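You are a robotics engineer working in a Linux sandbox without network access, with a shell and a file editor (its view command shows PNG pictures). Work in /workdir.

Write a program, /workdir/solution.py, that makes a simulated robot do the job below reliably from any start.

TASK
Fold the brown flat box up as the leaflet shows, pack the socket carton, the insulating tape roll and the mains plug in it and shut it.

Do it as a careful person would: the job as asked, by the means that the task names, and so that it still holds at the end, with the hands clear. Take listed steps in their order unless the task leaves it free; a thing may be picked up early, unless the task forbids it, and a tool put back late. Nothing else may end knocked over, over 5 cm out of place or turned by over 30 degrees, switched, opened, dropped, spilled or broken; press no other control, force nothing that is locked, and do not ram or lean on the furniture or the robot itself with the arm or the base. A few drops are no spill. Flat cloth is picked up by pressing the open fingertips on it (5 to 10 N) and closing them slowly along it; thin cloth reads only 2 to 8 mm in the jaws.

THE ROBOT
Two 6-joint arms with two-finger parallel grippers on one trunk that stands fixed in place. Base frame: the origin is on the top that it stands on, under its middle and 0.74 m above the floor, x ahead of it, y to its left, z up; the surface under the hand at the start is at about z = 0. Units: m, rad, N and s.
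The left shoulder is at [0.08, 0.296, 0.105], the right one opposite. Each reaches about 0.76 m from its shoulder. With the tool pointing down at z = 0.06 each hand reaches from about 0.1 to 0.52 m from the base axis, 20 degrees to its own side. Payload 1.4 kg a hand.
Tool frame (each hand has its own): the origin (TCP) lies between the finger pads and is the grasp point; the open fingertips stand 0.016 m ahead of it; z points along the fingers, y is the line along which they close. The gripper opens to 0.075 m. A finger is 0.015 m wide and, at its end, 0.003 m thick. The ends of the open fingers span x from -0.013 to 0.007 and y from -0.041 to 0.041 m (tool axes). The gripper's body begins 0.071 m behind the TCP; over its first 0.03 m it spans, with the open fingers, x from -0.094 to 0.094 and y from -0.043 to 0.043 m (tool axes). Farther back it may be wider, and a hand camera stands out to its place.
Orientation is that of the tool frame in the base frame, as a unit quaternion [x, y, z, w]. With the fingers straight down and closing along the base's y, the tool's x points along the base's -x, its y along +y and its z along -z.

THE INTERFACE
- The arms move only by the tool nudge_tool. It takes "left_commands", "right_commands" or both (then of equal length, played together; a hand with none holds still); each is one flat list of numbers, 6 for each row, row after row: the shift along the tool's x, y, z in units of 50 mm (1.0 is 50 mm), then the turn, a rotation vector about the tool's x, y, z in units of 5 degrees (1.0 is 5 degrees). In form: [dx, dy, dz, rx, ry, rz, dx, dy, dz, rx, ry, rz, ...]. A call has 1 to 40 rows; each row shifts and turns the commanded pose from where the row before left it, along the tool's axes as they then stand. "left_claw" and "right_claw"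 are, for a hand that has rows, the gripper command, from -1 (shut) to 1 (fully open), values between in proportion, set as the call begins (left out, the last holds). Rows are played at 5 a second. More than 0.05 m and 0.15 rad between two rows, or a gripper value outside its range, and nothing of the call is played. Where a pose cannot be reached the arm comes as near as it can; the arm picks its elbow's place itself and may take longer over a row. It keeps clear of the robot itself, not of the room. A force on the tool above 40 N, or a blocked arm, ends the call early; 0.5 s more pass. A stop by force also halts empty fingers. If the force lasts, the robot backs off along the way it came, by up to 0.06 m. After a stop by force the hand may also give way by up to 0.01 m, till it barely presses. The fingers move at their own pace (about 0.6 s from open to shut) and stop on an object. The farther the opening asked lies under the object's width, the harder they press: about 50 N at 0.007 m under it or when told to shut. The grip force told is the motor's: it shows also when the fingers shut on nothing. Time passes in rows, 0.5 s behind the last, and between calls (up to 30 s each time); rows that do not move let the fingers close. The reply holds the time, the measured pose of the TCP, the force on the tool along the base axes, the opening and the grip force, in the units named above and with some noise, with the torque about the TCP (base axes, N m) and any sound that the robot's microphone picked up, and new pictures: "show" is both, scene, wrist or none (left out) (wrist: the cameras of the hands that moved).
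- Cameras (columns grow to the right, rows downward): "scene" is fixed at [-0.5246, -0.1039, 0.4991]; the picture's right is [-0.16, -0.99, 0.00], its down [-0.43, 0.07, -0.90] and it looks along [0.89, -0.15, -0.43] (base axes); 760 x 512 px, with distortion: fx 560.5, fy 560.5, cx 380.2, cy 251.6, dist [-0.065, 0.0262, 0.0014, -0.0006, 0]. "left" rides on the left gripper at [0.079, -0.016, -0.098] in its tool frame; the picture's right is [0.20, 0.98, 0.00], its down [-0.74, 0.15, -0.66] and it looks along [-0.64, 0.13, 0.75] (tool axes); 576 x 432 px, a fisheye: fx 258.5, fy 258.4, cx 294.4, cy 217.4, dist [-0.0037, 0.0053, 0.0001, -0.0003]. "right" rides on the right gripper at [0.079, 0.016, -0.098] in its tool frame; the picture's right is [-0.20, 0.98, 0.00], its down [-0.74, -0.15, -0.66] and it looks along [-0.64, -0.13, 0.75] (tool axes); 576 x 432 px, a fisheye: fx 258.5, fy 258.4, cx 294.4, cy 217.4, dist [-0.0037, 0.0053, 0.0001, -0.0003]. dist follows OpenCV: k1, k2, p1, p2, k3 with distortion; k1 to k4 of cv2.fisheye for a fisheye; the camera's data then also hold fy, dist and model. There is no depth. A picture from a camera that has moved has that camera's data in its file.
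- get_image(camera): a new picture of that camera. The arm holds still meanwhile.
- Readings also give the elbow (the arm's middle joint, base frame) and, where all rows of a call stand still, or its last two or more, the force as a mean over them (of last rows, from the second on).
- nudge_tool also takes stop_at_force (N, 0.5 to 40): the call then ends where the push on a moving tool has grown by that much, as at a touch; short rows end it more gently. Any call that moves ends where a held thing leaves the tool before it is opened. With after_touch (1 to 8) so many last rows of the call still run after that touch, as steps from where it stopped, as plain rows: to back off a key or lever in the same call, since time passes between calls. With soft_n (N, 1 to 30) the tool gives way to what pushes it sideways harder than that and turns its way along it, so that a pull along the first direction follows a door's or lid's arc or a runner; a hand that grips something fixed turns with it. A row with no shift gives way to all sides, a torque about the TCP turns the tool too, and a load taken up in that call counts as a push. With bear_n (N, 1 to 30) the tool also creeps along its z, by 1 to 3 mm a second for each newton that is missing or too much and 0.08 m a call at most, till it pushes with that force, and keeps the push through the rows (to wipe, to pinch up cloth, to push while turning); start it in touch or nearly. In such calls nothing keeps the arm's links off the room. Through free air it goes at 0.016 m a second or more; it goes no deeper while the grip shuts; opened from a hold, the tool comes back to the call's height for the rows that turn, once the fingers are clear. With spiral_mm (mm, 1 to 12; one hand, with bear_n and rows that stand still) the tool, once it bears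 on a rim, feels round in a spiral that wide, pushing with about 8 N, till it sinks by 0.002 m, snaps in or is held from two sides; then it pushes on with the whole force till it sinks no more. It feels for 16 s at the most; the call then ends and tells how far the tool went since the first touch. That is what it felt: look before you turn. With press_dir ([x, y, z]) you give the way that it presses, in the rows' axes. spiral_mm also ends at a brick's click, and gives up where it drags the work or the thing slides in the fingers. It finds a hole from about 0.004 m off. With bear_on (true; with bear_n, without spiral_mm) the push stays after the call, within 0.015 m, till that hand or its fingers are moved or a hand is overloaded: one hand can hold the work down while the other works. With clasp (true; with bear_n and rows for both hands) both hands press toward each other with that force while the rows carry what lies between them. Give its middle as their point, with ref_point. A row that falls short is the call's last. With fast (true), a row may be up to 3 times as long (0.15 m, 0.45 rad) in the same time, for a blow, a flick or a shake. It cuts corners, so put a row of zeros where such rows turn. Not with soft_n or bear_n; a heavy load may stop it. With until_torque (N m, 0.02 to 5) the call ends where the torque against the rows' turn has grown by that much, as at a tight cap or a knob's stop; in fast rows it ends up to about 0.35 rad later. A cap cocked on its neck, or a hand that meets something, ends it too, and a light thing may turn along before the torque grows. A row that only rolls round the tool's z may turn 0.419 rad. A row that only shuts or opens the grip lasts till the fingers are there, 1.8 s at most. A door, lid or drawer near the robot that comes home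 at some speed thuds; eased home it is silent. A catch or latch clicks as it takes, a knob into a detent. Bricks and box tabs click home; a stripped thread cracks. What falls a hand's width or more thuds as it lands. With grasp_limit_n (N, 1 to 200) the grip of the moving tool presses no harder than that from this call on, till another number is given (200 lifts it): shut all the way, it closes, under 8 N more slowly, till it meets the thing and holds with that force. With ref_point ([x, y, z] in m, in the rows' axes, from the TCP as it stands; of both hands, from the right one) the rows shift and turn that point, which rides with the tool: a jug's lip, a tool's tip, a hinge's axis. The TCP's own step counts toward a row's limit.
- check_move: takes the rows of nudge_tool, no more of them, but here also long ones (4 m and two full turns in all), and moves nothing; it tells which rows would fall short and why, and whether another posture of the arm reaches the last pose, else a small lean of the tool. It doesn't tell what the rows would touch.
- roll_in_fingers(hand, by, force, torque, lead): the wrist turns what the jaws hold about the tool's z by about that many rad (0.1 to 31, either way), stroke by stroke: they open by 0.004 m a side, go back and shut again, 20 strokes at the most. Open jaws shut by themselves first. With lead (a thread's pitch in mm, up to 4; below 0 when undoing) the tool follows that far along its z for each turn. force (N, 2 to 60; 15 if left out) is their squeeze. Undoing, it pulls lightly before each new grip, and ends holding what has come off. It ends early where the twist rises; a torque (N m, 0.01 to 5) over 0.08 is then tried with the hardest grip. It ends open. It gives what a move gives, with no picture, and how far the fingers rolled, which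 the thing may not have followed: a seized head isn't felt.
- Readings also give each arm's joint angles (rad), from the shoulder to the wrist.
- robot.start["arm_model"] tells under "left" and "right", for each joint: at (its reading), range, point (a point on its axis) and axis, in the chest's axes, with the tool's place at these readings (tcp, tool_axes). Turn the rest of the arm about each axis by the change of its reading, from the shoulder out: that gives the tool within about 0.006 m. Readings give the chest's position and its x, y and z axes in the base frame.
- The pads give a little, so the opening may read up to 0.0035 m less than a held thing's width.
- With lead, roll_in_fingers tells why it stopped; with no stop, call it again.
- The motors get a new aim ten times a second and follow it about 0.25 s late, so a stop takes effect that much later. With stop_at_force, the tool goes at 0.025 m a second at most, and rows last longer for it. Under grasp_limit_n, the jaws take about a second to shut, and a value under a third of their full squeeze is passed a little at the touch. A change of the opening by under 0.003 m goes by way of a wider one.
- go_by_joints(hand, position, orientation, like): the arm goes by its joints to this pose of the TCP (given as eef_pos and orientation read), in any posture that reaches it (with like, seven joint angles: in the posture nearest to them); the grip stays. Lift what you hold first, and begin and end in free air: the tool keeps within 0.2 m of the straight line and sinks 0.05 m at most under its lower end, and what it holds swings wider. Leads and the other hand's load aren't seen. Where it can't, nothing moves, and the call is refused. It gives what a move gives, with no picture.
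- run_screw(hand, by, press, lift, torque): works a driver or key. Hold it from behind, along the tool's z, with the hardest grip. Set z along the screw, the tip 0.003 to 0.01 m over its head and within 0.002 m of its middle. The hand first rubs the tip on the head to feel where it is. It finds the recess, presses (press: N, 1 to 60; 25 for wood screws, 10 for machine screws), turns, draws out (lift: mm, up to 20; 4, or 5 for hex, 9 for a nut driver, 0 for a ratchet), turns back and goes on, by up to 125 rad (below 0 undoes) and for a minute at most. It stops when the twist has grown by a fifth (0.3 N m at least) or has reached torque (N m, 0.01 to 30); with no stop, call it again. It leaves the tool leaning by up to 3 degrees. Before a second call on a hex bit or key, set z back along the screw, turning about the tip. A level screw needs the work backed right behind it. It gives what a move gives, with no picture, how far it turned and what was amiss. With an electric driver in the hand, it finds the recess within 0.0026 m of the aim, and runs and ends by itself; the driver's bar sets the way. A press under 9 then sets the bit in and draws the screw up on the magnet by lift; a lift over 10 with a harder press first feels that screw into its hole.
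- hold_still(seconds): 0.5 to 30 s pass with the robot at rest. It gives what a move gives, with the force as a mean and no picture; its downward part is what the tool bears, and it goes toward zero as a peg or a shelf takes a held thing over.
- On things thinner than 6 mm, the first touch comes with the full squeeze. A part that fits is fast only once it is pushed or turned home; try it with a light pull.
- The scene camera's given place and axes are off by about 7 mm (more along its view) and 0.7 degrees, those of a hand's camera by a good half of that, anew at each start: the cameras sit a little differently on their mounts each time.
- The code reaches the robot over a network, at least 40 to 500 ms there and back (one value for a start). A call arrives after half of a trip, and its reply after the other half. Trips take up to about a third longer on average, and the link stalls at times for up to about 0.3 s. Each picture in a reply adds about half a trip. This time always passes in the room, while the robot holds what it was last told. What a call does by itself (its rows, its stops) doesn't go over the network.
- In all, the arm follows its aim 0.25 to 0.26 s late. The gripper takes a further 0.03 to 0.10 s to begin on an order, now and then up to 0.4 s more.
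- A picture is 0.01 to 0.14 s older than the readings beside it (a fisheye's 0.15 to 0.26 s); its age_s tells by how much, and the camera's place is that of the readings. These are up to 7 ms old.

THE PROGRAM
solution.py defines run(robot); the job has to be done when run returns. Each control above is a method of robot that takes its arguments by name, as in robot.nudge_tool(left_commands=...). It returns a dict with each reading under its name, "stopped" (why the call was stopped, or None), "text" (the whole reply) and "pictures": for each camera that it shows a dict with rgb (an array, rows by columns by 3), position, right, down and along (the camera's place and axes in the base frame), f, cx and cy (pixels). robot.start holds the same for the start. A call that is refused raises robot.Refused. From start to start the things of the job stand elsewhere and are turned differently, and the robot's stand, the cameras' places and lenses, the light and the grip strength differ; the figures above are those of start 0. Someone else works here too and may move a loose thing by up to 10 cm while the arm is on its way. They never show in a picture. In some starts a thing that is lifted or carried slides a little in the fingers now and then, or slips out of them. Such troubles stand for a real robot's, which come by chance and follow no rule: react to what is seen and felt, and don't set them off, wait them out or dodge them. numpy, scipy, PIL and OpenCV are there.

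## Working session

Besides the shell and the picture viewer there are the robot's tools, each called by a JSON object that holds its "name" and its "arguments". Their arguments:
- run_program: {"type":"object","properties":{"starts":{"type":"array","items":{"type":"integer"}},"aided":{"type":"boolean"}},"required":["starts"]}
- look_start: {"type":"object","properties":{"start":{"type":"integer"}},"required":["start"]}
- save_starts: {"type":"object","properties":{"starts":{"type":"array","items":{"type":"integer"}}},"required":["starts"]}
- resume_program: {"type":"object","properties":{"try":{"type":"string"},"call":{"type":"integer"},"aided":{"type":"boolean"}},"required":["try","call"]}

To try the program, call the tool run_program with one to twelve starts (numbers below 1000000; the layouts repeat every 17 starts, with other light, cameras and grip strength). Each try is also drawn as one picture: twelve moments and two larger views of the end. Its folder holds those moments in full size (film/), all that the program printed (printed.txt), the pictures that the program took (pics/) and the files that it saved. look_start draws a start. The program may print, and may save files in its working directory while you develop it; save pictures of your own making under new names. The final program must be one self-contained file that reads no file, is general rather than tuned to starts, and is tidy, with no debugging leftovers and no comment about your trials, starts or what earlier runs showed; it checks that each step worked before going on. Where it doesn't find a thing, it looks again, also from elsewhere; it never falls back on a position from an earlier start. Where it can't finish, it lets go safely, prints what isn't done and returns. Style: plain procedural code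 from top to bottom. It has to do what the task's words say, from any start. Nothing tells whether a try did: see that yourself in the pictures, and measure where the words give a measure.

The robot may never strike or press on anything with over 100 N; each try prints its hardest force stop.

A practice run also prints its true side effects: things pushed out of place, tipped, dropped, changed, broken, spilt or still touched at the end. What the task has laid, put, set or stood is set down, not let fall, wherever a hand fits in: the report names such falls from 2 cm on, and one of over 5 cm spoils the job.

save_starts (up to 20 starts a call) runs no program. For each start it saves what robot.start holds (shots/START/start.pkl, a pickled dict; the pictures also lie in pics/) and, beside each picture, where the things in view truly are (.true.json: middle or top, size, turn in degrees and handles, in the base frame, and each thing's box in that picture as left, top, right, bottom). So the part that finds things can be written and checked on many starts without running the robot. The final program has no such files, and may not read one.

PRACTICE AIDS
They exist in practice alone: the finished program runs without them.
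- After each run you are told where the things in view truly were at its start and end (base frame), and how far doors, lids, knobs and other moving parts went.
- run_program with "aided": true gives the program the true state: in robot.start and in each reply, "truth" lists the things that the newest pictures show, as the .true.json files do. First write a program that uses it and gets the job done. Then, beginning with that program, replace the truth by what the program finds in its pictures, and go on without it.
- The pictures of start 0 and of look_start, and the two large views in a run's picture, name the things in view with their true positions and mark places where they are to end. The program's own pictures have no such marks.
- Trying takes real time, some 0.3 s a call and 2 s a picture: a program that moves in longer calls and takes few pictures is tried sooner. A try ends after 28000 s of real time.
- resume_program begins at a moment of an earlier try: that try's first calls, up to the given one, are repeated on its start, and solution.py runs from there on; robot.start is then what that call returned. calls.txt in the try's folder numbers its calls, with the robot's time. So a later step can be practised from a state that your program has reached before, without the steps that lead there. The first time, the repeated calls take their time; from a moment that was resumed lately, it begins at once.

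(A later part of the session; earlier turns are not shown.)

View /workdir/v/a.png

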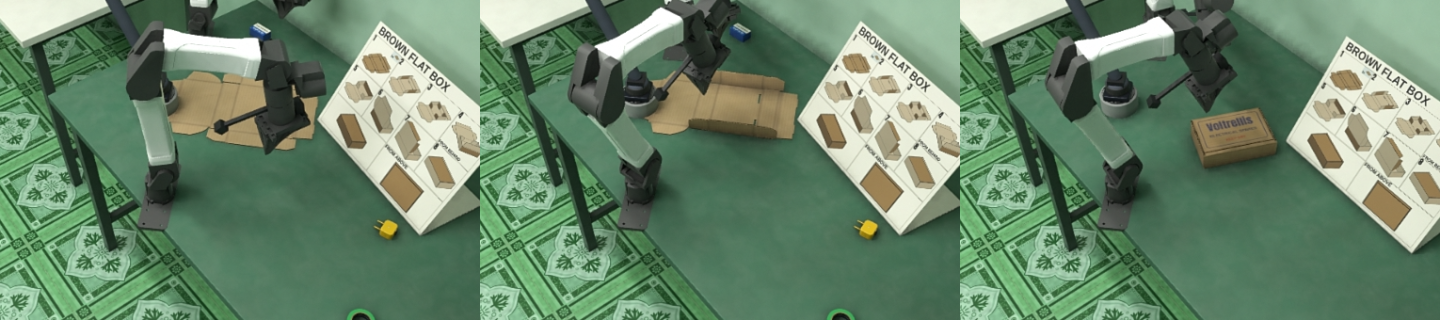

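```bash
cd /workdir && wc -l src/*.py && cat src/10_geometry.py src/20_arms.py
```

```text
   94 src/10_geometry.py
  222 src/20_arms.py
   98 src/30_cameras.py
  185 src/40_blank.py
   61 src/50_model.py
  109 src/55_fit.py
   94 src/60_items.py
  218 src/65_carry.py
  323 src/70_tray.py
   87 src/75_lid.py
  137 src/80_pack.py
   70 src/85_job.py
 1698 total
"""Fold a flat mailer box, pack three things in it and shut it.

Lengths are in millimetres and angles in degrees, except joint angles (radians).
A pose is a 4 x 4 matrix. The pose of a hand has its origin between the fingertips.
"""
from contextlib import suppress
from itertools import product

import cv2
import numpy as np
from numpy.linalg import inv, norm
from scipy.optimize import least_squares
from scipy.spatial.transform import Rotation

X, Y, Z = np.eye(3)


class GiveUp(Exception):
    """A step could not be done."""


# ---------------------------------------------------------------- geometry

def cos(deg):
    return np.cos(np.radians(deg))


def sin(deg):
    return np.sin(np.radians(deg))


def wrap(deg):
    return (deg + 180) % 360 - 180


def heading(v):
    return np.degrees(np.arctan2(v[1], v[0]))


def unit(v):
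    v = np.asarray(v, float)
    return v / (norm(v, axis=-1, keepdims=True) + 1e-12)


def shift(v):
    pose = np.eye(4)
    pose[:3, 3] = v
    return pose


def turn(axis, deg, about=(0, 0, 0)):
    x, y, z = axis
    cross = np.array([[0, -z, y], [z, 0, -x], [-y, x, 0]])
    pose = np.eye(4)
    pose[:3, :3] += sin(deg) * cross + (1 - cos(deg)) * cross @ cross
    pose[:3, 3] = about - pose[:3, :3] @ about
    return pose


def on_table(x, y, yaw):
    return shift([x, y, 0]) @ turn(Z, yaw)


def apply(pose, points):
    return np.asarray(points, float) @ pose[:3, :3].T + pose[:3, 3]


def from_vector(v):
    """The pose of a shift and a rotation vector."""
    return shift(v[:3]) @ turn(unit(v[3:]), norm(v[3:]))


def to_vector(pose):
    return np.r_[pose[:3, 3], np.degrees(Rotation.from_matrix(pose[:3, :3]).as_rotvec())]


def leaning(toward, deg):
    """The direction of fingers that point down and, by so many degrees, toward somewhere."""
    return sin(deg) * unit(toward) - cos(deg) * Z


def at_height(pose, z):
    return shift((z - pose[2, 3]) * Z) @ pose


def aim(point, along, camera_side):
    """The pose at a point with z along the fingers and x toward the hand camera's side."""
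    z = unit(along)
    y = unit(np.cross(z, camera_side))
    pose = shift(point)
    pose[:3, :3] = np.c_[np.cross(y, z), y, z]
    return pose


# ---------------------------------------------------------------- the arms

HANDS = ("left", "right")
SIGN = {"left": 1, "right": -1}
OTHER = {"left": "right", "right": "left"}
SHOULDER = {hand: np.array([60.0, 300 * SIGN[hand], 105]) for hand in HANDS}
UPPER_ARM, FOREARM, WRIST, HAND_LENGTH, CRANK, TIP = 264, 252.2, 74, 182.3, 44, 16
ELBOW_KINK = 0.2401
JOINT_LOW = np.array([-2.583, -1.535, 0.035, -1.535, 0.035, -2.059])
JOINT_HIGH = np.array([2.583, 2.059, 3.054, 1.535, 3.106, 2.059])
JOINT_STIFFNESS = np.array([80e3, 80e3, 80e3, 40e3, 10e3, 10e3])
HAND_CORNERS = [(x, y, z) for x, z in ((0, 0), (7, -75), (-95, -75), (-75, -190), (100, -120)) for y in (-42, 0, 42)]
BASE_GAPS = {(0, 0, 0): 93, (84, 0, -120): 62, (-90, 0, -80): 124, (-44, 0, -182): 112, (0, 0, -140): 102}
OPEN = 75

state = {}


def forward(hand, q):
    """The hand's pose at these joint angles, and a point on and the axis of each joint."""
    m = -SIGN[hand]
    a = np.degrees(q)
    base = shift(SHOULDER[hand]) @ turn(Z, m * a[0])
    shoulder = base @ shift(20 * X) @ turn(Y, a[1])
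    elbow = shoulder @ shift(UPPER_ARM * Z) @ turn(Y, np.degrees(q[2] - ELBOW_KINK))
    wrist = elbow @ shift(FOREARM * Z) @ turn(Y, np.degrees(q[3] + ELBOW_KINK))
    palm = wrist @ shift(WRIST * Z) @ turn(X, m * (a[4] - 90)) @ turn(Z, m * a[5])
    points = np.array([link[:3, 3] for link in (base, shoulder, elbow, wrist, palm, palm)])
    axes = np.array([m * Z, base[:3, 1], base[:3, 1], base[:3, 1], m * wrist[:3, 0], m * palm[:3, 2]])
    return palm @ shift([CRANK, 0, HAND_LENGTH]), points, axes


def inverse(hand, pose):
    """The joint angles for a pose, and how far they keep from their limits."""
    m = -SIGN[hand]
    palm = apply(pose, [-CRANK, 0, -HAND_LENGTH]) - SHOULDER[hand]
    local = turn(Z, -heading(palm)) @ pose
    pitch = np.arctan2(local[0, 2], local[2, 2]) % (2 * np.pi)
    side = -np.arcsin(np.clip(local[1, 2], -1, 1))
    roll = np.arctan2(local[1, 0], local[1, 1])
    out, up = norm(palm[:2]) - 20 - WRIST * np.sin(pitch), palm[2] - WRIST * np.cos(pitch)
    stretch = (out**2 + up**2 - UPPER_ARM**2 - FOREARM**2) / (2 * UPPER_ARM * FOREARM)
    bend = np.arccos(np.clip(stretch, -1, 1))
    lift = np.arctan2(out, up) - np.arctan2(FOREARM * np.sin(bend), UPPER_ARM + FOREARM * np.cos(bend))
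    q = np.array([m * np.radians(heading(palm)), lift, bend + ELBOW_KINK,
                  pitch - lift - bend - ELBOW_KINK, np.pi / 2 + m * side, m * roll])
    return q, min(np.min(q - JOINT_LOW), np.min(JOINT_HIGH - q), 0.97 - stretch)


def ask(control, **arguments):
    """Use one of the robot's controls; keep its readings and count the clicks that it heard."""
    reply = getattr(state["robot"], control)(**arguments)
    state["reply"] = {**state["reply"], **reply}
    state["clicks"] += str(reply.get("heard")).count("click")
    return reply


def read_pose(hand):
    pose = shift(1000 * np.array(state["reply"][hand + "_eef_pos"]))
    pose[:3, :3] = Rotation.from_quat(state["reply"][hand + "_orientation"]).as_matrix()
    return pose @ shift(TIP * Z)


def read_opening(hand):
    return 1000 * state["reply"][hand + "_opening"]


def base_error(hand, errors):
    return shift(SHOULDER[hand]) @ from_vector(errors[hand]["base"]) @ shift(-SHOULDER[hand])


def calibrated(hand, q, errors):
    """Where the hand truly is when the motors read these joint angles."""
    return base_error(hand, errors) @ forward(hand, q + errors[hand]["joints"])[0]


def command_for(hand, pose):
    """What the motors must be told for the hand to be truly at this pose."""
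    q = inverse(hand, inv(base_error(hand, state["errors"])) @ pose)[0]
    return forward(hand, q - state["errors"][hand]["joints"])[0]


def true_pose(hand):
    return calibrated(hand, inverse(hand, read_pose(hand))[0], state["errors"])


def goal_pose(hand):
    return calibrated(hand, inverse(hand, state["command"][hand])[0], state["errors"])


def pressing(hand, pose, force):
    """The pose to command so that the soft arm, stopped at this pose, pushes with this force."""
    q = inverse(hand, pose)[0]
    _, points, axes = forward(hand, q)
    return forward(hand, q + np.cross(axes, pose[:3, 3] - points) @ force / JOINT_STIFFNESS)[0]


def rows_along(hand, path):
    """The rows that lead through these true poses, and the command at which they end."""
    rows, command = [], state["command"][hand]
    for pose in path:
        before, command = command, command_for(hand, pose)
        step = shift(TIP * Z) @ inv(before) @ command @ shift(-TIP * Z)
        rows += (to_vector(step) / [50, 50, 50, 5, 5, 5]).tolist()
    return rows, command


def play(paths, jaws=None, **options):
    """Send true poses, one for each row; tell whether all of them were played."""
    for first in range(0, max(map(len, paths.values())), 40):
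        order, commands = dict(options), dict(state["command"])
        for hand, path in paths.items():
            order[hand + "_commands"], commands[hand] = rows_along(hand, path[first:first + 40])
            if jaws and hand in jaws and first == 0:
                order[hand + "_claw"] = float(2 * jaws[hand] / OPEN - 1)
        reply = ask("nudge_tool", **order)
        state["command"] = commands
        halted = [hand for hand in HANDS if reply["stopped"] or any(hand + " hand out of" in key for key in reply)]
        for hand in halted:
            state["command"][hand] = read_pose(hand)
            state["adrift"].add(hand)
        if halted:
            return False
    return True


def straight(hand, start, end, part):
    return start @ from_vector(part * to_vector(inv(start) @ end))


def swung(hand, start, end, part):
    """Between two poses by the joints, with the height changing evenly."""
    pose = forward(hand, (1 - part) * inverse(hand, start)[0] + part * inverse(hand, end)[0])[0]
    return at_height(pose, (1 - part) * start[2, 3] + part * end[2, 3])


def move(goals, speed=100, jaws=None, between=straight):
    """Take each hand through its list of poses, at about this speed in mm/s."""
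    paths = {hand: [goal_pose(hand)] for hand in goals}
    for k in range(max(map(len, goals.values()))):
        legs = {hand: (paths[hand][-1], poses[min(k, len(poses) - 1)]) for hand, poses in goals.items()}
        rows = 1
        for hand, leg in legs.items():
            marks = [between(hand, *leg, part) for part in np.linspace(0, 1, 5)]
            steps = 4 * np.array([to_vector(inv(a) @ b) for a, b in zip(marks, marks[1:])])
            rows = max(rows, norm(steps[:, :3], axis=1).max() * 5 / speed, norm(steps[:, 3:], axis=1).max() / 7)
        rows = int(np.ceil(rows))
        for hand, leg in legs.items():
            paths[hand] += [between(hand, *leg, (i + 1) / rows) for i in range(rows)]
    return play({hand: path[1:] for hand, path in paths.items()}, jaws)


def travel(goals, jaws=None):
    """Take hands through free air. After a stop, tie the command to a known pose again."""
    move(goals, 190, jaws, swung)
    for hand in sorted(state["adrift"] & set(goals)):
        command = command_for(hand, goals[hand][-1])
        try:
            reply = ask("go_by_joints", hand=hand, position=(apply(command, -TIP * Z) / 1000).tolist(),
                        orientation=Rotation.from_matrix(command[:3, :3]).as_quat().tolist(),
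                        like=np.insert(inverse(hand, command)[0], 2, 0).tolist())
        except state["robot"].Refused as refusal:
            DEBUG("   refused", refusal)
            continue
        state["command"][hand] = read_pose(hand) if reply["stopped"] else command
        if not reply["stopped"]:
            state["adrift"].remove(hand)
        wait(0.6)
    return not state["adrift"] & set(goals)


def withdraw(poses):
    """Take hands to poses in free air, and only there shut their fingers."""
    travel({hand: [pose] * 3 for hand, pose in poses.items()})
    if max(map(read_opening, poses)) > 1:
        move({hand: [pose] * 2 for hand, pose in poses.items()}, jaws=dict.fromkeys(poses, 0))


def catch_up(goals, slack=3):
    """Add to the command what the soft arms still lag behind these poses along the table."""
    for _ in range(2):
        lags = {hand: (pose - true_pose(hand))[:3, 3] * (1, 1, 0) for hand, pose in goals.items()}
        if slack < max(map(norm, lags.values())) < 40:
            move({hand: [shift(lag) @ goal_pose(hand)] * 2 for hand, lag in lags.items()}, 60)


def rise(*hands, height=70):
    """Take the push off, then lift the hands straight up."""
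    move({hand: [true_pose(hand), at_height(true_pose(hand), max(height, true_pose(hand)[2, 3]))] for hand in hands})


def set_jaws(hand, opening, **options):
    play({hand: [goal_pose(hand)] * 4}, {hand: opening}, **options)
    return read_opening(hand)


def wait(seconds):
    ask("hold_still", seconds=seconds)


def base_gap(hand, pose):
    """How much room the hand has to spare round the base of its own arm."""
    return np.min(norm((apply(pose, list(BASE_GAPS)) - SHOULDER[hand])[:, :2], axis=1) - list(BASE_GAPS.values()))


def reachable(hand, pose, spare=20):
    """Whether the joints allow the pose and the arm keeps clear of its own base and the pole."""
    corners = apply(pose, HAND_CORNERS)[:, :2]
    arm = np.linspace(SHOULDER[hand], apply(pose, [-CRANK, 0, -HAND_LENGTH]), 12)[:, :2]
    gaps = base_gap(hand, pose) - spare, norm(corners, axis=1).min() - 65, norm(arm, axis=1).min() - 80
    return min(gaps) > 0 and inverse(hand, pose)[1] > 0.03 and inverse(hand, command_for(hand, pose))[1] > 0.03


def allowed(hand, poses):
    """Whether the robot's own check lets the hand swing through these poses."""
    legs = zip([goal_pose(hand)] + poses, poses)
    rows, _ = rows_along(hand, [swung(hand, *leg, part) for leg in legs for part in (0.25, 0.5, 0.75, 1)])
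    with suppress(state["robot"].Refused):
        return "fall short" not in ask("check_move", **{hand + "_commands": rows})["text"]
    return False
```

```bash
cd /workdir && cat src/65_carry.py src/85_job.py
```

```text
# ---------------------------------------------------------------- carrying the three things

GRIPS = {CARTON: [(0, 34), (180, 34), (90, 56), (270, 56)],
         PLUG: [(0, 36), (180, 36), (25, 60), (-25, 60), (155, 60), (205, 60), (90, 72), (270, 72)],
         TAPE: [(angle, 57) for angle in range(0, 360, 20)]}
LEANS = (0, 12, -12, 24, -24, 34, 44)
HOVER = 70


def see_item(name, views):
    """Note where the pictures show a thing; tell whether they do."""
    likeness = np.array([spot_item(name, view) for view in views])
    total = cv2.blur(np.sum(np.clip(likeness - 0.2, 0, 0.4), axis=0), (3, 3))
    row, column = np.unravel_index(total.argmax(), total.shape)
    if total.max() < 0.06:
        DEBUG("  unseen", name, round(likeness.max(), 2))
        return False
    state["items"][name] = fit_item(name, views[likeness[:, row, column].argmax()], PLAN[row, column])
    ITEM(name, likeness[:, row, column].max())
    return True


def find_item(name, views=None):
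    rest(*HANDS)
    if not see_item(name, views or [take_view(camera) for camera in CAMERAS]) and not see_item(name, look_around()):
        raise GiveUp(f"the {name} is not to be seen")


def grip_pose(name, point, side, lean):
    """The hand round a thing that stands at this point, with the hand camera toward the heading side."""
    toward = np.array([cos(side), sin(side), 0])
    along, middle = leaning(-toward, lean), SOLIDS[name][0][:, 2].mean()
    return aim(point + middle * Z + along * (middle - 4 - 7 * sin(abs(lean))) / cos(lean), along, toward)


def clears_rim(pose):
    """Whether the fingers' edges stay inside the rim of the box."""
    tips, roots = apply(inv(box_frame()) @ pose, [[[7, 0, 0], [-6, 0, 0]], [[7, 0, -52], [-50, 0, -52]]])
    at_rim = tips + (roots - tips) * (47 - tips[:, 2:]) / (roots - tips)[:, 2:]
    return np.all(np.abs(at_rim[:, :2]) < (82, 45))


def leans_out(pose):
    """Whether the wrist stands far out beyond the fingertips, where a wall may be."""
    tip, wrist = norm(apply(pose, [[0, 0, 0], [-CRANK, 0, -230]])[:, :2] - (150, 0), axis=1)
    return wrist > max(tip + 55, 380)


def outside_box(points):
    """How far points are outside the box's floor; less than 0 inside it."""
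    return np.max(np.abs(apply(inv(box_frame()), points)[..., :2]) - (91, 61), axis=-1)


def grip_cost(name, hand, pose, width):
    """How awkward a pose is: for the arm, and for the open fingers among the other things and the box's walls."""
    tips = apply(pose, np.outer((1, -1), (width / 2 + 14) * Y))
    gaps = [norm(tips[:, :2] - place[:2], axis=1).min() - 34 for other, place in state["items"].items() if other != name]
    gaps += [np.min(np.sign(outside_box(pose[:3, 3])) * outside_box(tips)) - 4, (base_gap(hand, pose) - 25) / 3]
    sticks_out = max(np.abs(apply(pose, HAND_CORNERS)[:, 1]).max() - 410, 0)
    strain = 6 * abs(inverse(hand, pose)[0][5]) + norm(pose[:3, 3] - SHOULDER[hand]) / 30
    return strain + sticks_out / 3 - 4 * min(*gaps, 0)


def can_serve(hand, pose):
    return SIGN[hand] * pose[1, 3] > -135 and all(reachable(hand, shift(z * Z) @ pose, 0) for z in (0, HOVER))


def plan_carry(name, goals):
    """For the first goal (x, y, z, yaw) that can be served: the hand, its two poses and the width gripped."""
    x, y, yaw = state["items"][name]
    middle, picks = np.array([x, y, 3.0 * (outside_box([x, y, 0]) < 0)]), []
    for hand, lean, (angle, width) in product(HANDS, LEANS, GRIPS[name]):
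        outward = (middle - SHOULDER[hand]) * (1, 1, 0)
        pick = grip_pose(name, middle + unit(outward) * np.clip(102 - norm(outward), 0, 14), yaw + angle, lean)
        if can_serve(hand, pick):
            picks.append((abs(lean) + width + grip_cost(name, hand, pick, width), hand, pick, lean, angle, width))
    for *point, goal_yaw in goals:
        plans = []
        for (cost, hand, pick, lean, angle, width), flip in product(picks, (0, 180)):
            put = grip_pose(name, np.array(point), goal_yaw + flip + angle * (name != TAPE), lean)
            if (clears_rim(put) if point[2] else not leans_out(put)) and can_serve(hand, put):
                plans.append((cost + grip_cost(name, hand, put, 0), hand, pick, put, width))
        for _, hand, pick, put, width in sorted(plans, key=lambda plan: plan[0])[:30]:
            if allowed(hand, [shift(z * Z) @ pose for pose in (pick, put) for z in (HOVER, -3, 36)]):
                return hand, pick, put, width
    raise GiveUp(f"no hand can carry the {name}")


def take_item(name, hand, pick, width):
    """Look at a thing from above and, if it is still there, grip it; tell whether the hand holds it."""
    expected = state["items"][name]
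    travel({hand: [shift(HOVER * Z) @ pick] * 4, OTHER[hand]: [rest_pose(OTHER[hand], 310, 0)]}, {hand: OPEN})
    if not see_item(name, [take_view(hand)]):
        return False
    *moved, twist = state["items"][name] - expected
    twist = 0 if name == TAPE else wrap(2 * twist) / 2
    if norm(moved) > 22 or abs(twist) > 15:
        return False
    pick = shift([*moved, 0]) @ turn(Z, twist, (*expected[:2], 0)) @ pick
    move({hand: [shift(35 * Z) @ pick, pick]}, 80, {hand: min(width + 30, OPEN)})
    DEBUG("carry", name, hand, pick[:3, 3], pick[:3, 2], width, "off", (true_pose(hand) - pick)[:3, 3])
    return true_pose(hand)[2, 3] < pick[2, 3] + 8 and 15 < set_jaws(hand, 0) < 62


def set_down(hand, put, clearance):
    """Take what the hand holds low over the table, at last with this clearance, and lower it till it stands."""
    pick = true_pose(hand)
    near = swung(hand, pick, put, max(1 - 170 / norm(put[:3, 3] - pick[:3, 3]), 0))
    low, high = pick[2, 3] + 36, pick[2, 3] + clearance
    going = move({hand: [at_height(pick, low), at_height(near, low), at_height(near, high)]}, 130, between=swung)
    sag = np.clip(high - true_pose(hand)[2, 3], 0, 10)
    DEBUG("  held", read_opening(hand), "sag", sag)
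    if going and move({hand: [at_height(pose, high + sag) for pose in (near, put)]}, 130, between=swung):
        catch_up({hand: put})
        move({hand: [at_height(goal_pose(hand), put[2, 3] + z) for z in (8, -2, -2)]}, 60)
        ANG("put", hand)
    elif read_opening(hand) > 15:
        travel({hand: [at_height(pick, true_pose(hand)[2, 3])]})
        move({hand: [pick]}, 60)


def carry(name, goals, clearance=36):
    """One try at setting a thing down at a goal. Afterwards its place is known anew."""
    rest(*HANDS)
    hand, pick, put, width = plan_carry(name, goals)
    if take_item(name, hand, pick, width):
        set_down(hand, put, clearance)
    set_jaws(hand, min(read_opening(hand) + 9, OPEN))
    rise(hand, height=HOVER + 5)
    set_jaws(hand, OPEN)
    if not see_item(name, [take_view(hand)]):
        find_item(name)


# ---------------------------------------------------------------- making room

FLAT_PLACE = np.array([250.0, 0, 90])
PARKING = [(x, side * y, 0, side * 140) for y in (338, 430, 530) for x in (238, 322) for side in (1, -1)]
HANDOVER = [(x, y, 0, 0) for y in (0, 60, -60, 120, -120) for x in (220, 300)]


def change_of_place(start, goal):
    return np.r_[goal[:2] - start[:2], wrap(goal[2] - start[2])]


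def gap_to_blank(point, parts):
    """How far a point keeps from the blank at these parts of its way to the work place."""
    frames = [on_table(*box_place() + part * change_of_place(box_place(), FLAT_PLACE)) for part in parts]
    outlines = [np.float32(apply(frame, OUTLINE)[:, :2]) for frame in frames]
    return -max(cv2.pointPolygonTest(outline, (float(point[0]), float(point[1])), True) for outline in outlines)


def in_the_way(point, margin):
    return abs(point[1]) < 285 + margin or gap_to_blank(point, np.linspace(0, 1, 20)) < margin


def free_spots(name, spots, margin):
    """Those of the spots that are bare table, this far from the box, and clear of the three things."""
    bare = mean_in_ring(state["table"], 0, 18) > 0.95
    return [spot for spot in spots if bare[cell_of(spot)] and gap_to_blank(spot, [0]) > margin and
            all(norm(spot[:2] - place[:2]) > (40 if other == name else 82) for other, place in state["items"].items())]


def make_room():
    """Set aside the things that lie where the box will be folded, or on its way there."""
    for _ in range(14):
        names = [name for name, place in state["items"].items() if in_the_way(place, 40)]
        if not names:
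            return rest(*HANDS)
        name = max(names, key=lambda name: abs(state["items"][name][1]))
        spots = sorted(PARKING, key=lambda spot: abs(spot[1] - state["items"][name][1]))
        carry(name, free_spots(name, [spot for spot in spots if not in_the_way(spot, 50)] + HANDOVER, 45))
    raise GiveUp("the things could not be set aside")


def drag_path(hand, frames):
    """Poses of a fingertip that rides on the blank through these frames, on the hand's own side of it."""
    for ahead, lean, camera_side in product((0, 50, 100), (25, 38, 12, 0), (-X, SIGN[hand] * Y - X)):
        spot = frames[3][:3, :3].T @ [ahead, 80 * SIGN[hand], 4]
        path = [aim(apply(frame, spot), leaning(-SIGN[hand] * Y, lean), camera_side) for frame in frames]
        if all(reachable(hand, pose) for pose in path):
            return path
    raise GiveUp("the hands do not reach the flat box")


def stroke_length(change):
    return norm(change * (1, 1, 1.4))


def drag_blank(place, creep):
    """One stroke that slides the blank toward the work place, longer by what fingertips creep on card."""
    change = change_of_place(place, FLAT_PLACE)
    change *= 1.12 + creep / stroke_length(change)
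    change /= max(1, abs(change[2]) / 55, norm(change[:2]) / 220)
    frames = [on_table(*place + part * change) for part in np.linspace(0, 1, 7)]
    paths, strokes = {hand: drag_path(hand, frames) for hand in HANDS}, {}
    for hand, path in paths.items():
        strokes[hand] = [shift(3 * Z) @ path[0], pressing(hand, path[0], -9 * Z)]
        strokes[hand] += [pressing(hand, b, 7 * unit((b - a)[:3, 3]) - 9 * Z) for a, b in zip(path, path[1:])]
    travel({hand: [shift(45 * Z) @ paths[hand][0]] for hand in HANDS}, dict.fromkeys(HANDS, 0))
    move(strokes, 70)
    DEBUG("drag", change, creep)
    rise(*HANDS)


def bring_blank():
    place, creep = box_place(), 6
    for _ in range(12):
        wanted = change_of_place(place, FLAT_PLACE)
        if np.all(np.abs(wanted) < (11, 16, 5)):
            return
        drag_blank(place, creep)
        place, _ = look_for_blank()
        missing = (change_of_place(place, FLAT_PLACE) * (1, 1, 2)) @ wanted / stroke_length(wanted)
        creep = np.clip(creep + np.clip(missing / 2, -5, 5), 0, 30)
    raise GiveUp("the flat box could not be slid between the arms")




# ---------------------------------------------------------------- the job

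def prepare(attempt):
    """Calibrate on the flat box, clear the space between the arms and slide the box there."""
    views = survey()
    for name in SOLIDS:
        find_item(name, views)
    state["table"] = bare_table(views)
    make_room()
    bring_blank()
    state["table"] |= bare_table(survey())
    return box_is_at(FLAT_PLACE)


STEPS = [
    ("laying the flat box between the arms", prepare),
    ("folding the right side", fold_side, 1),
    ("folding the left side", fold_side, -1),
    ("folding the ears", fold_ears),
    ("turning the box", turn_box),
    ("creasing the front wall", crease_front),
    ("locking the front wall", lock_front),
    ("raising the back wall", raise_lid),
    *((f"folding the {name}", fold_tab, name) for name in TABS),
    ("packing the three things", pack),
    ("shutting the box", shut),
]


def begin(robot):
    state.update(robot=robot, reply=robot.start, adrift=set(HANDS), errors=unpack_errors(np.zeros(42)),
                 clicks=0, sightings=[], places=[], items={}, box=dict.fromkeys(PANELS, 0.0))
    state["command"] = {hand: read_pose(hand) for hand in HANDS}


def let_go():
    """Take all push off, open the fingers and bring each hand back to rest."""
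    for hand in HANDS:
        with suppress(state["robot"].Refused):
            move({hand: [true_pose(hand)]})
            set_jaws(hand, min(read_opening(hand) + 18, OPEN))
            rise(hand, height=130)
    for hand in HANDS:
        with suppress(state["robot"].Refused):
            rest(hand)


def do_step(step, arguments):
    """Try a step until its own check passes."""
    for attempt in range(5):
        try:
            if step(*arguments, attempt):
                return True
        except (GiveUp, state["robot"].Refused) as trouble:
            print("Trouble:", trouble)
            let_go()
    return False


def run(robot):
    begin(robot)
    for index, (_, step, *arguments) in enumerate(STEPS):
        if not do_step(step, arguments):
            let_go()
            print("Not done:", "; ".join(text for text, *_ in STEPS[index:]))
            return
    rest(*HANDS)
    print("The box is folded, packed and shut.")
```

```bash
cd /workdir && cat src/30_cameras.py src/70_tray.py
```

```text
# ---------------------------------------------------------------- the cameras

CAMERAS = ("scene", *HANDS)
CELL = 5
PLAN = np.dstack([*np.mgrid[-300:900:CELL, -800:800:CELL], np.zeros((1200 // CELL, 1600 // CELL))])


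def make_view(name, picture):
    """A picture with its lens, the camera's place as told and a map of its colours."""
    told = shift(1000 * np.array(picture["position"]))
    axes = np.c_[picture["right"], picture["down"], picture["along"]]
    told[:3, :3] = Rotation.from_matrix(axes).as_matrix()
    rgb = cv2.GaussianBlur(picture["rgb"].astype(np.float32), (0, 0), 0.7)
    view = {"name": name, "rgb": rgb, "told": told, "fisheye": picture.get("model") == "fisheye",
            "focal": np.array([picture["f"], picture.get("fy", picture["f"])]),
            "centre": np.array([picture["cx"], picture["cy"]]),
            "dist": np.array(picture.get("dist", np.zeros(5)), float)}
    if name in HANDS:
        view["joints"] = inverse(name, read_pose(name))[0]
        view["told"] = inv(read_pose(name)) @ told
    view["pose"] = camera_pose(view, state["errors"])
    return {**view, **card_maps(rgb)}


def card_maps(rgb):
    """For each pixel: 1 for card and -1 for green, and the slope of the brightness on the card."""
    card = is_card(rgb).astype(np.float32)
    light = np.log(rgb[..., 0] + 15)
    slope = np.dstack([*np.gradient(light)[::-1], cv2.dilate(card, np.ones((3, 3)))])
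    return {"card": card - is_green(rgb), "slope": slope}


def camera_pose(view, errors):
    name = view["name"]
    pose = view["told"] @ from_vector(errors[name]["mount"])
    return calibrated(name, view["joints"], errors) @ pose if name in HANDS else pose


def take_view(name):
    return make_view(name, ask("get_image", camera=name)["pictures"][name])


def project(view, points):
    local = apply(inv(view["pose"]), points)
    k = view["dist"]
    if view["fisheye"]:
        angle = np.arctan2(norm(local[..., :2], axis=-1, keepdims=True), local[..., 2:])
        flat = unit(local[..., :2]) * angle * np.polyval([k[3], k[2], k[1], k[0], 1], angle**2)
    else:
        flat = local[..., :2] / np.maximum(local[..., 2:], 1)
        r2 = np.minimum(np.sum(flat**2, axis=-1, keepdims=True), 2)
        skew = np.array([k[3], k[2]])
        flat = flat * (np.polyval([k[4], k[1], k[0], 1], r2) + 2 * (np.clip(flat, -2, 2) @ skew)[..., None]) + r2 * skew
    return flat * view["focal"] + view["centre"]


def sample(image, pixels):
    pixels = np.clip(pixels, -9, 9999).astype(np.float32)
    return cv2.remap(image, pixels[..., 0], pixels[..., 1], cv2.INTER_LINEAR)


def plan_pixels(view, height):
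    """Where each cell of the table's plan, raised to this height, lies in the picture."""
    return project(view, PLAN + height * Z)


def steepness(view):
    return unit(view["pose"][:3, 3] - PLAN)[..., 2]


def cell_of(point):
    return tuple(np.round((point[:2] - PLAN[0, 0, :2]) / CELL).astype(int))


def redness(rgb):
    return (rgb[..., 0] - rgb[..., 1]) / (rgb[..., 0] + rgb[..., 1] + 10)


def blueness(rgb):
    return (rgb[..., 2] - rgb[..., 1]) / (rgb[..., 2] + rgb[..., 1] + 10)


def is_card(rgb):
    return (redness(rgb) > 0.03) & (rgb[..., 2] > 0.35 * rgb[..., 1]) & (rgb[..., 2] < 0.88 * rgb[..., 1])


def is_green(rgb):
    return (redness(rgb) < -0.08) & (rgb[..., 1] > rgb[..., 2])


def is_plain_green(rgb):
    """Smooth green, as the table has it and the tiled floor has not."""
    light = np.log(cv2.blur(rgb[..., 0], (3, 3)) + 15)
    rough = cv2.morphologyEx(light, cv2.MORPH_GRADIENT, np.ones((3, 3))) > 0.07
    plain = is_green(rgb) & (redness(rgb) > -0.27) & (blueness(rgb) > -0.21) & ~rough
    return cv2.morphologyEx(plain.astype(np.uint8), cv2.MORPH_OPEN, np.ones((9, 9)))


# ---------------------------------------------------------------- sides and ears
# The box lies with its lid toward the robot, so each end of it faces one arm.

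FRONT_PLACE = (280, -38, 0)
HAND_AT = {1: "left", -1: "right"}
EARS = {(1, -1): "right front ear", (1, 1): "right back ear", (-1, -1): "left front ear", (-1, 1): "left back ear"}


def hold_down(hand, point, along, camera_side, force):
    point = np.array(point, float)
    travel({hand: [at_box(hand, point + 70 * Z, along, camera_side)]}, {hand: 0})
    move({hand: [at_box(hand, point + 2 * Z, along, camera_side),
                 at_box(hand, point, along, camera_side, force=-force * Z)]}, 60)


def at_side(end, angle, out, above, force=(0, 0, 0), push=0):
    """The lower fingertip so far out from a side's crease and above its underside."""
    name = END[end] + "side"
    panel = panel_poses({name: angle})[name]
    along = leaning(-end * X, np.interp(angle, [60, 140], [68, 45]))
    return at_box(HAND_AT[end], apply(panel, [end * (91.5 + out), 0, above]), along, Y, 34,
                  force=np.multiply(force, (-end, 1, 1)) + push * panel[:3, 2])


def bend_side(end):
    """From under a side, swing it well past upright; tell whether the fingertip stayed near its edge."""
    hand, extra = HAND_AT[end], 0
    move({hand: [at_side(end, 0, 37, 5)]}, 60)
    for angle, force in ((30, 1), (55, 3), (80, 4), (110, 4), (148, 7)):
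        move({hand: [at_side(end, angle, 35 + extra, -1.5, push=force)]}, 60)
        x, _, z = fingertip(hand, -Z)
        out = np.hypot(end * x - 91.5, z)
        ANG("bend %d out %.1f at %.0f" % (angle, out, heading((end * x - 91.5, z))), hand)
        extra = np.clip(extra + 0.7 * (34 - out), -3, 6)
        if out < 18:
            return False
    return True


def fold_side(end, attempt):
    """Push on a flat side's edge and lift it by friction; then get under it, bend it over and let the crease set."""
    hand, name, push = HAND_AT[end], END[end] + "side", 15 + 2 * attempt
    travel({hand: [at_side(end, 0, 60, 70)]}, {hand: 34})
    hold_down(OTHER[hand], [-15 * end, 0, 4], leaning(end * X, 25), Y, push + 7)
    move({hand: [at_side(end, 0, 56, 6)]})
    if state["box"][name] < 15 or attempt % 2:
        move({hand: [at_side(end, 0, 52, 2.7, (0, 0, -2.5)), at_side(end, 0, 45.5, 2.7, (2, 0, -2)),
                     at_side(end, 0, 45.5, 2.7, (push, 0, -2))]}, 40)
        ANG("push", hand)
        move({hand: [at_side(end, angle, 45.5, 2, force) for angle, force in
                     ((10, (push, 0, 2)), (25, (0.9 * push, 0, 2)), (45, (6, 0, 0)), (60, (3, 0, 0)))]}, 60)
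        ANG("lift", hand)
        move({hand: [at_side(end, 45, 45.5, 2), at_side(end, 30, 58, 2), at_side(end, 0, 52, 6)]}, 60)
    if bend_side(end):
        wait(25)
        move({hand: [at_side(end, angle, 35, -2) for angle in np.linspace(140, 55, 6)]}, 60)
    move({hand: [at_side(end, 35, 65, 0)]}, 60)
    rise(*HANDS)
    state["box"][name] = 84
    look({name: 90})
    return state["box"][name] > 60


def at_ear(end, way, angle, behind, push=0):
    """The fingertips behind an ear; way is -1 for the front ear and 1 for the back ear."""
    panel = panel_poses({EARS[end, way]: angle, END[end] + "side": 90})[EARS[end, way]]
    along = [-end * np.interp(angle, [20, 90, 145], [0.65 - 0.2 * way, 0.45, 0.25]), -way * angle / 400, -1]
    camera_side = [end, -np.interp(angle, [60, 140], [1, 0]) * (way > 0), 0]
    return at_box(HAND_AT[end], apply(panel, [end * 100, way * 100, -behind]), along, camera_side,
                  force=push * panel[:3, 2])


def fold_ear(end, way):
    """Sweep an ear round well past the right angle to which it springs back."""
    hand, start = HAND_AT[end], at_ear(end, way, 0, 20)
    travel({hand: [shift(65 * Z) @ start]}, {hand: 0})
    hold_down(OTHER[hand], [-30 * end, -92 * way, 4], leaning(end * X, 30), -end * X, 18)
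    move({hand: [start] + [at_ear(end, way, angle, 6, 3) for angle in (25, 50, 75, 100, 120, 144)]}, 70)
    wait(8)
    ANG("ear", *HANDS)
    way_back = [at_ear(end, way, angle, 8) for angle in (120, 95, 75)]
    move({hand: way_back + [shift(65 * Z) @ way_back[-1], shift(65 * Z) @ start]})
    rise(OTHER[hand])
    state["box"][EARS[end, way]] = 86


def fold_ears(attempt):
    for ear, name in EARS.items():
        if state["box"][name] < 70:
            fold_ear(*ear)
    look({**dict.fromkeys(EARS.values(), 90), "left side": 12, "right side": 12})
    return all(state["box"][name] >= 70 for name in EARS.values())


def slide_box(hand, grip, goal):
    """Slide the box to a place with a hand that holds it; grip is the hand's pose in the box frame."""
    change = change_of_place(box_place(), np.array(goal))
    path = [on_table(*box_place() + part * change) @ shift(Z) @ grip for part in np.linspace(0, 1, 7)]
    move({hand: path}, 70)
    catch_up({hand: path[-1]})
    frame = true_pose(hand) @ inv(grip)
    state["box"].update(x=frame[0, 3], y=frame[1, 3], yaw=heading(frame[:3, 0]))


def box_is_at(place):
    return np.all(np.abs(change_of_place(box_place(), np.array(place))) < (15, 20, 7))


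def turn_box(attempt):
    """Take the box by an upright side and slide it round till its front faces the right arm."""
    grip = aim([93, -5, 20], leaning(-Y, 25), Y)
    travel({"left": [box_frame() @ shift(55 * Z) @ grip], "right": [rest_pose("right")]}, {"left": 34})
    move({"left": [box_frame() @ grip]})
    if set_jaws("left", 0) > 0.9:
        slide_box("left", grip, FRONT_PLACE)
    ANG("slid", "left")
    set_jaws("left", 34)
    rise("left", height=80)
    look()
    return box_is_at(FRONT_PLACE)


# ---------------------------------------------------------------- the front wall
# From here on the front wall faces the right arm and the lid the left arm.

FRONT = ("front wall", "wall top", "inner wall")
ROLL_PLACE = (290, -125, 16)


def hook():
    return state["box"]["wall top"] + state["box"]["inner wall"]


def at_edge(bend, out, above, force=(0, 0, 0), opening=34):
    """The lower right fingertip so far out from the wall top's crease and above the card's underside."""
    point = apply(panel_poses({"wall top": bend})["inner wall"], [-8, -106.5 - out, above])
    return at_box("right", point, leaning(Y, 68), -X, opening, -Y, force)


def at_inner(angles, force=(0, 0, 0), back=0):
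    """The right hand pinching the inner wall from its free edge."""
    panel = box_frame() @ panel_poses(dict(zip(FRONT, angles)))["inner wall"]
    return pressing("right", panel @ aim([-6, -133 - back, 1.5], Y + 0.2 * X, -X), box_frame()[:3, :3] @ force)


def at_floor(y, z, force=0, lean=42, pull=0):
    return at_box("left", [-22, y, z], leaning(-Y, lean), -X, force=(0, pull, -force))


def hold_floor(y, force=22, lean=42):
    move({"left": [at_floor(y, 65, 0, lean), at_floor(y, 6, 0, lean), at_floor(y, 4, force, lean, 0.2 * force)]})


def get_under_edge(push):
    """Lift the flat inner wall's edge by friction, so that it stays a little up, and slip a finger under it."""
    for _ in range(2):
        move({"right": [at_edge(0, 60, 6)]})
        move({"right": [at_edge(0, 56, 2.7, (0, 0, -2.5)), at_edge(0, 49.5, 2.7, (0, 2, -2)),
                        at_edge(0, 49.5, 2.7, (0, push - 1, -2))]}, 40)
        ANG("push", *HANDS)
        if (inv(at_edge(0, 49.5, 2.7)) @ true_pose("right"))[2, 3] > 12:
            break
        move({"right": [at_edge(bend, 49.5, 2, force) for bend, force in
                        ((9, (0, push, 2)), (26, (0, push, 2.5)), (50, (0, 10, 0)))]}, 60)
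        ANG("lift", "right")
        move({"right": [at_edge(24, 49.5, 2), at_edge(12, 62, 2)]}, 60)
    else:
        move({"right": [at_edge(0, 59, 4), at_edge(0, 45, 2.5), at_edge(0, 30, 3.5)]}, 60)
    move({"right": [at_edge(25, 28, -2)]}, 60)
    ANG("under", "right")


def bend_hook():
    """Bend the three creases one after the other; the side toward which the hand pulls decides which one gives."""
    move({"right": [at_inner((0, *bends), (0, -5, -15)) for bends in ((32, 10), (32, 10), (28, 44))]}, 60)
    ANG("72", *HANDS)
    move({"right": [at_inner((0, 24, 26))]})
    rise("left")
    slide_box("right", inv(box_frame()) @ at_inner((0, 24, 26)), ROLL_PLACE)
    ANG("slid", "right")
    hold_floor(160)
    for bends, push, down in (((34, 32), 11, 2), ((52, 38), 11, 2), ((75, 38), 10, 4), ((97, 38), 10, 6)):
        move({"right": [at_inner((0, *bends), (0, push, -down))] * 2, "left": [at_floor(160, 4, 22, pull=4 - 0.6 * push)]}, 60)
        ANG(str(bends), "right")
    wait(5)
    move({"right": [at_inner((0, 56, 26))]}, 60)
    ANG("back", "right")
    rise("left")
    hold_floor(30, 26, 50)
    move({"right": [at_inner((wall, 50, 20), (0, 3 * sin(wall), 3 * cos(wall))) for wall in (20, 41)]}, 60)
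    ANG("41", *HANDS)
    move({"right": [at_inner((20, 55, 24))]}, 60)
    state["box"].update(zip(FRONT, (18, 55, 24)))


def crease_front(attempt):
    """Pinch the inner wall and bend it over, so that the front wall stays a little up, with a hook at its top."""
    travel({"right": [at_edge(0, 62, 70)], "left": [at_floor(-82, 75, 0, 52)]}, {"right": 34, "left": 0})
    hold_floor(-82, 22 + attempt, 52)
    start = (0, max(hook() - 8, 34), 8)
    if hook() < 28:
        get_under_edge(15 + attempt)
    else:
        move({"right": [at_inner(start, back=40)]})
    move({"right": [at_inner(start)] * 3}, 60, {"right": 24})
    if set_jaws("right", 0) > 0.9:
        ANG("pinch", "right")
        bend_hook()
    set_jaws("right", 24)
    move({"right": [true_pose("right") @ shift(-45 * Z)]})
    ANG("creased", *HANDS)
    rise(*HANDS, height=100)
    look(dict.fromkeys(FRONT, 50))
    return hook() > 62


def at_wall(out, opening, angle=90, lean=0, push=0, down=0, x=0):
    """The right hand astride the front wall, its outer fingertip at the wall's outside so far from the crease."""
    point = apply(panel_poses({"front wall": angle})["front wall"], [x, -60 - out, 0])
    return at_box("right", point, leaning(Y, lean), -X, max(opening, 10), -Y, (0, push, -down))


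def holds_wall():
    return 6 < read_opening("right") < 11


def outer_fingertip():
    """How far the outer right fingertip is from the front wall's crease, and at which angle."""
    _, y, z = fingertip("right", -Y)
    return np.hypot(y + 60, z), heading((-60 - y, z))


def raise_front():
    """Push the front wall upright with one finger a little under its top; the other comes to stand over the hook."""
    start = max(state["box"]["front wall"] - 16, 7)
    way_in = [at_height(at_wall(84, 68, start, 15), 110), at_wall(52, 68, start, 32) @ shift(-50 * Z)]
    travel({"right": way_in, "left": [at_floor(14, 100)]}, {"right": 68, "left": 0})
    hold_floor(14, 24, 38)
    for _ in range(4):
        sweep = [at_wall(35, 68, angle, 50, 6, -2) for angle in np.linspace(start + 16, 90, 4)]
        move({"right": [at_wall(52, 68, start, 45), at_wall(39 - start / 10, 68, start, 50)] + sweep}, 60)
        out, angle = outer_fingertip()
        ANG("90 %.0f %.0f" % (out, angle), "right")
        if 30 < out < 39 and angle > 83:
            break
        start = np.clip(angle - 54, 7, 36)
        move({"right": [at_wall(out + 3, 68, angle - 25, 50), at_wall(57, 68, start + 8, 48)]}, 60)
    for opening in (58, 48, 38):
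        lag = np.clip(35 - outer_fingertip()[0], -8, 6)
        move({"right": [at_wall(35 + lag, opening, 90, 50, 5, -1)] * 2}, 60, {"right": opening})
    ANG("close", "right")


def roll_front():
    """Roll the inner wall down over the ears with the inner finger and squeeze the double wall flat."""
    move({"right": [at_wall(33, 38, 90, 30, 5, 4), at_wall(27, 38, 90, 16, 5, 13)]}, 60)
    ANG("8", "right")
    move({"right": [at_wall(25, 30, 90, 7, 3, 12), at_wall(17, 30, 90, 0, 1, 6)]}, 40, {"right": 30})
    ANG("0", "right")
    for down in (8, 15, 22):
        if 7 < true_pose("right")[2, 3] < 43:
            move({"right": [at_wall(8, 30, push=1, down=down)] * 3}, 40)
            ANG("down", "right")
    if true_pose("right")[2, 3] > 30 or read_opening("right") > 37:
        return False
    for opening in (22, 15, 0, 0, 20, 0, 0):
        if not holds_wall():
            move({"right": [at_wall(6, opening, down=opening / 6)] * 4}, 40, {"right": opening})
            ANG("roll" + FINE(), "right")
    return holds_wall()


def stroke_wall(squeeze):
    """Squeeze the tabs over their slots; then let the fingers slip down the double wall, to drag the tabs in."""
    set_jaws("right", 13)
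    move({"right": [at_wall(25, 0)]}, 60)
    set_jaws("right", 0)
    ANG("soft" + FINE(), "right")
    move({"right": [at_wall(25, 0, down=24)] * 2}, 60)
    set_jaws("right", 0, grasp_limit_n=squeeze)
    move({"right": [at_wall(17, 0, down=30)] * 3}, 40)
    ANG("milk" + FINE(), "right")
    move({"right": [true_pose("right")]}, 60)
    set_jaws("right", 0, grasp_limit_n=200)


def press_wall():
    """Let go of the double wall and press on the inner edge of its top."""
    above = at_height(shift(2 * box_frame()[:3, 1]) @ true_pose("right"), 58)
    set_jaws("right", 16)
    rise("right", height=62)
    if set_jaws("right", 2) > 4:
        return
    move({"right": [above]})
    catch_up({"right": above}, 1.5)
    top = at_height(goal_pose("right"), 49)
    move({"right": [pressing("right", top, -force * Z) for force in (0, 6)]}, 40)
    if true_pose("right")[2, 3] > 42:
        move({"right": [pressing("right", top, -force * Z) for force in (15, 28, 28)]}, 40)
    ANG("press" + FINE(), "right")
    rise("right", height=62)


def lock_front(attempt):
    """Roll the front wall over the ears and press it home. Two clicks tell that its tabs are in."""
    if state["box"]["front wall"] < 78:
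        state["clicks"] = 0
    raise_front()
    if roll_front():
        for squeeze in (18, 13, 22):
            if state["clicks"] < 2:
                stroke_wall(squeeze)
        if state["clicks"] < 2:
            press_wall()
    locked = state["clicks"] >= 2
    move({"right": [true_pose("right")] * 4}, jaws={"right": 26 if locked else 60})
    rise("right", height=105)
    rise("left", height=100)
    state["box"].update(zip(FRONT, (90, 82, 97) if locked else (60, 70, 50)))
    look(None if locked else dict.fromkeys(FRONT, 60))
    return locked
```

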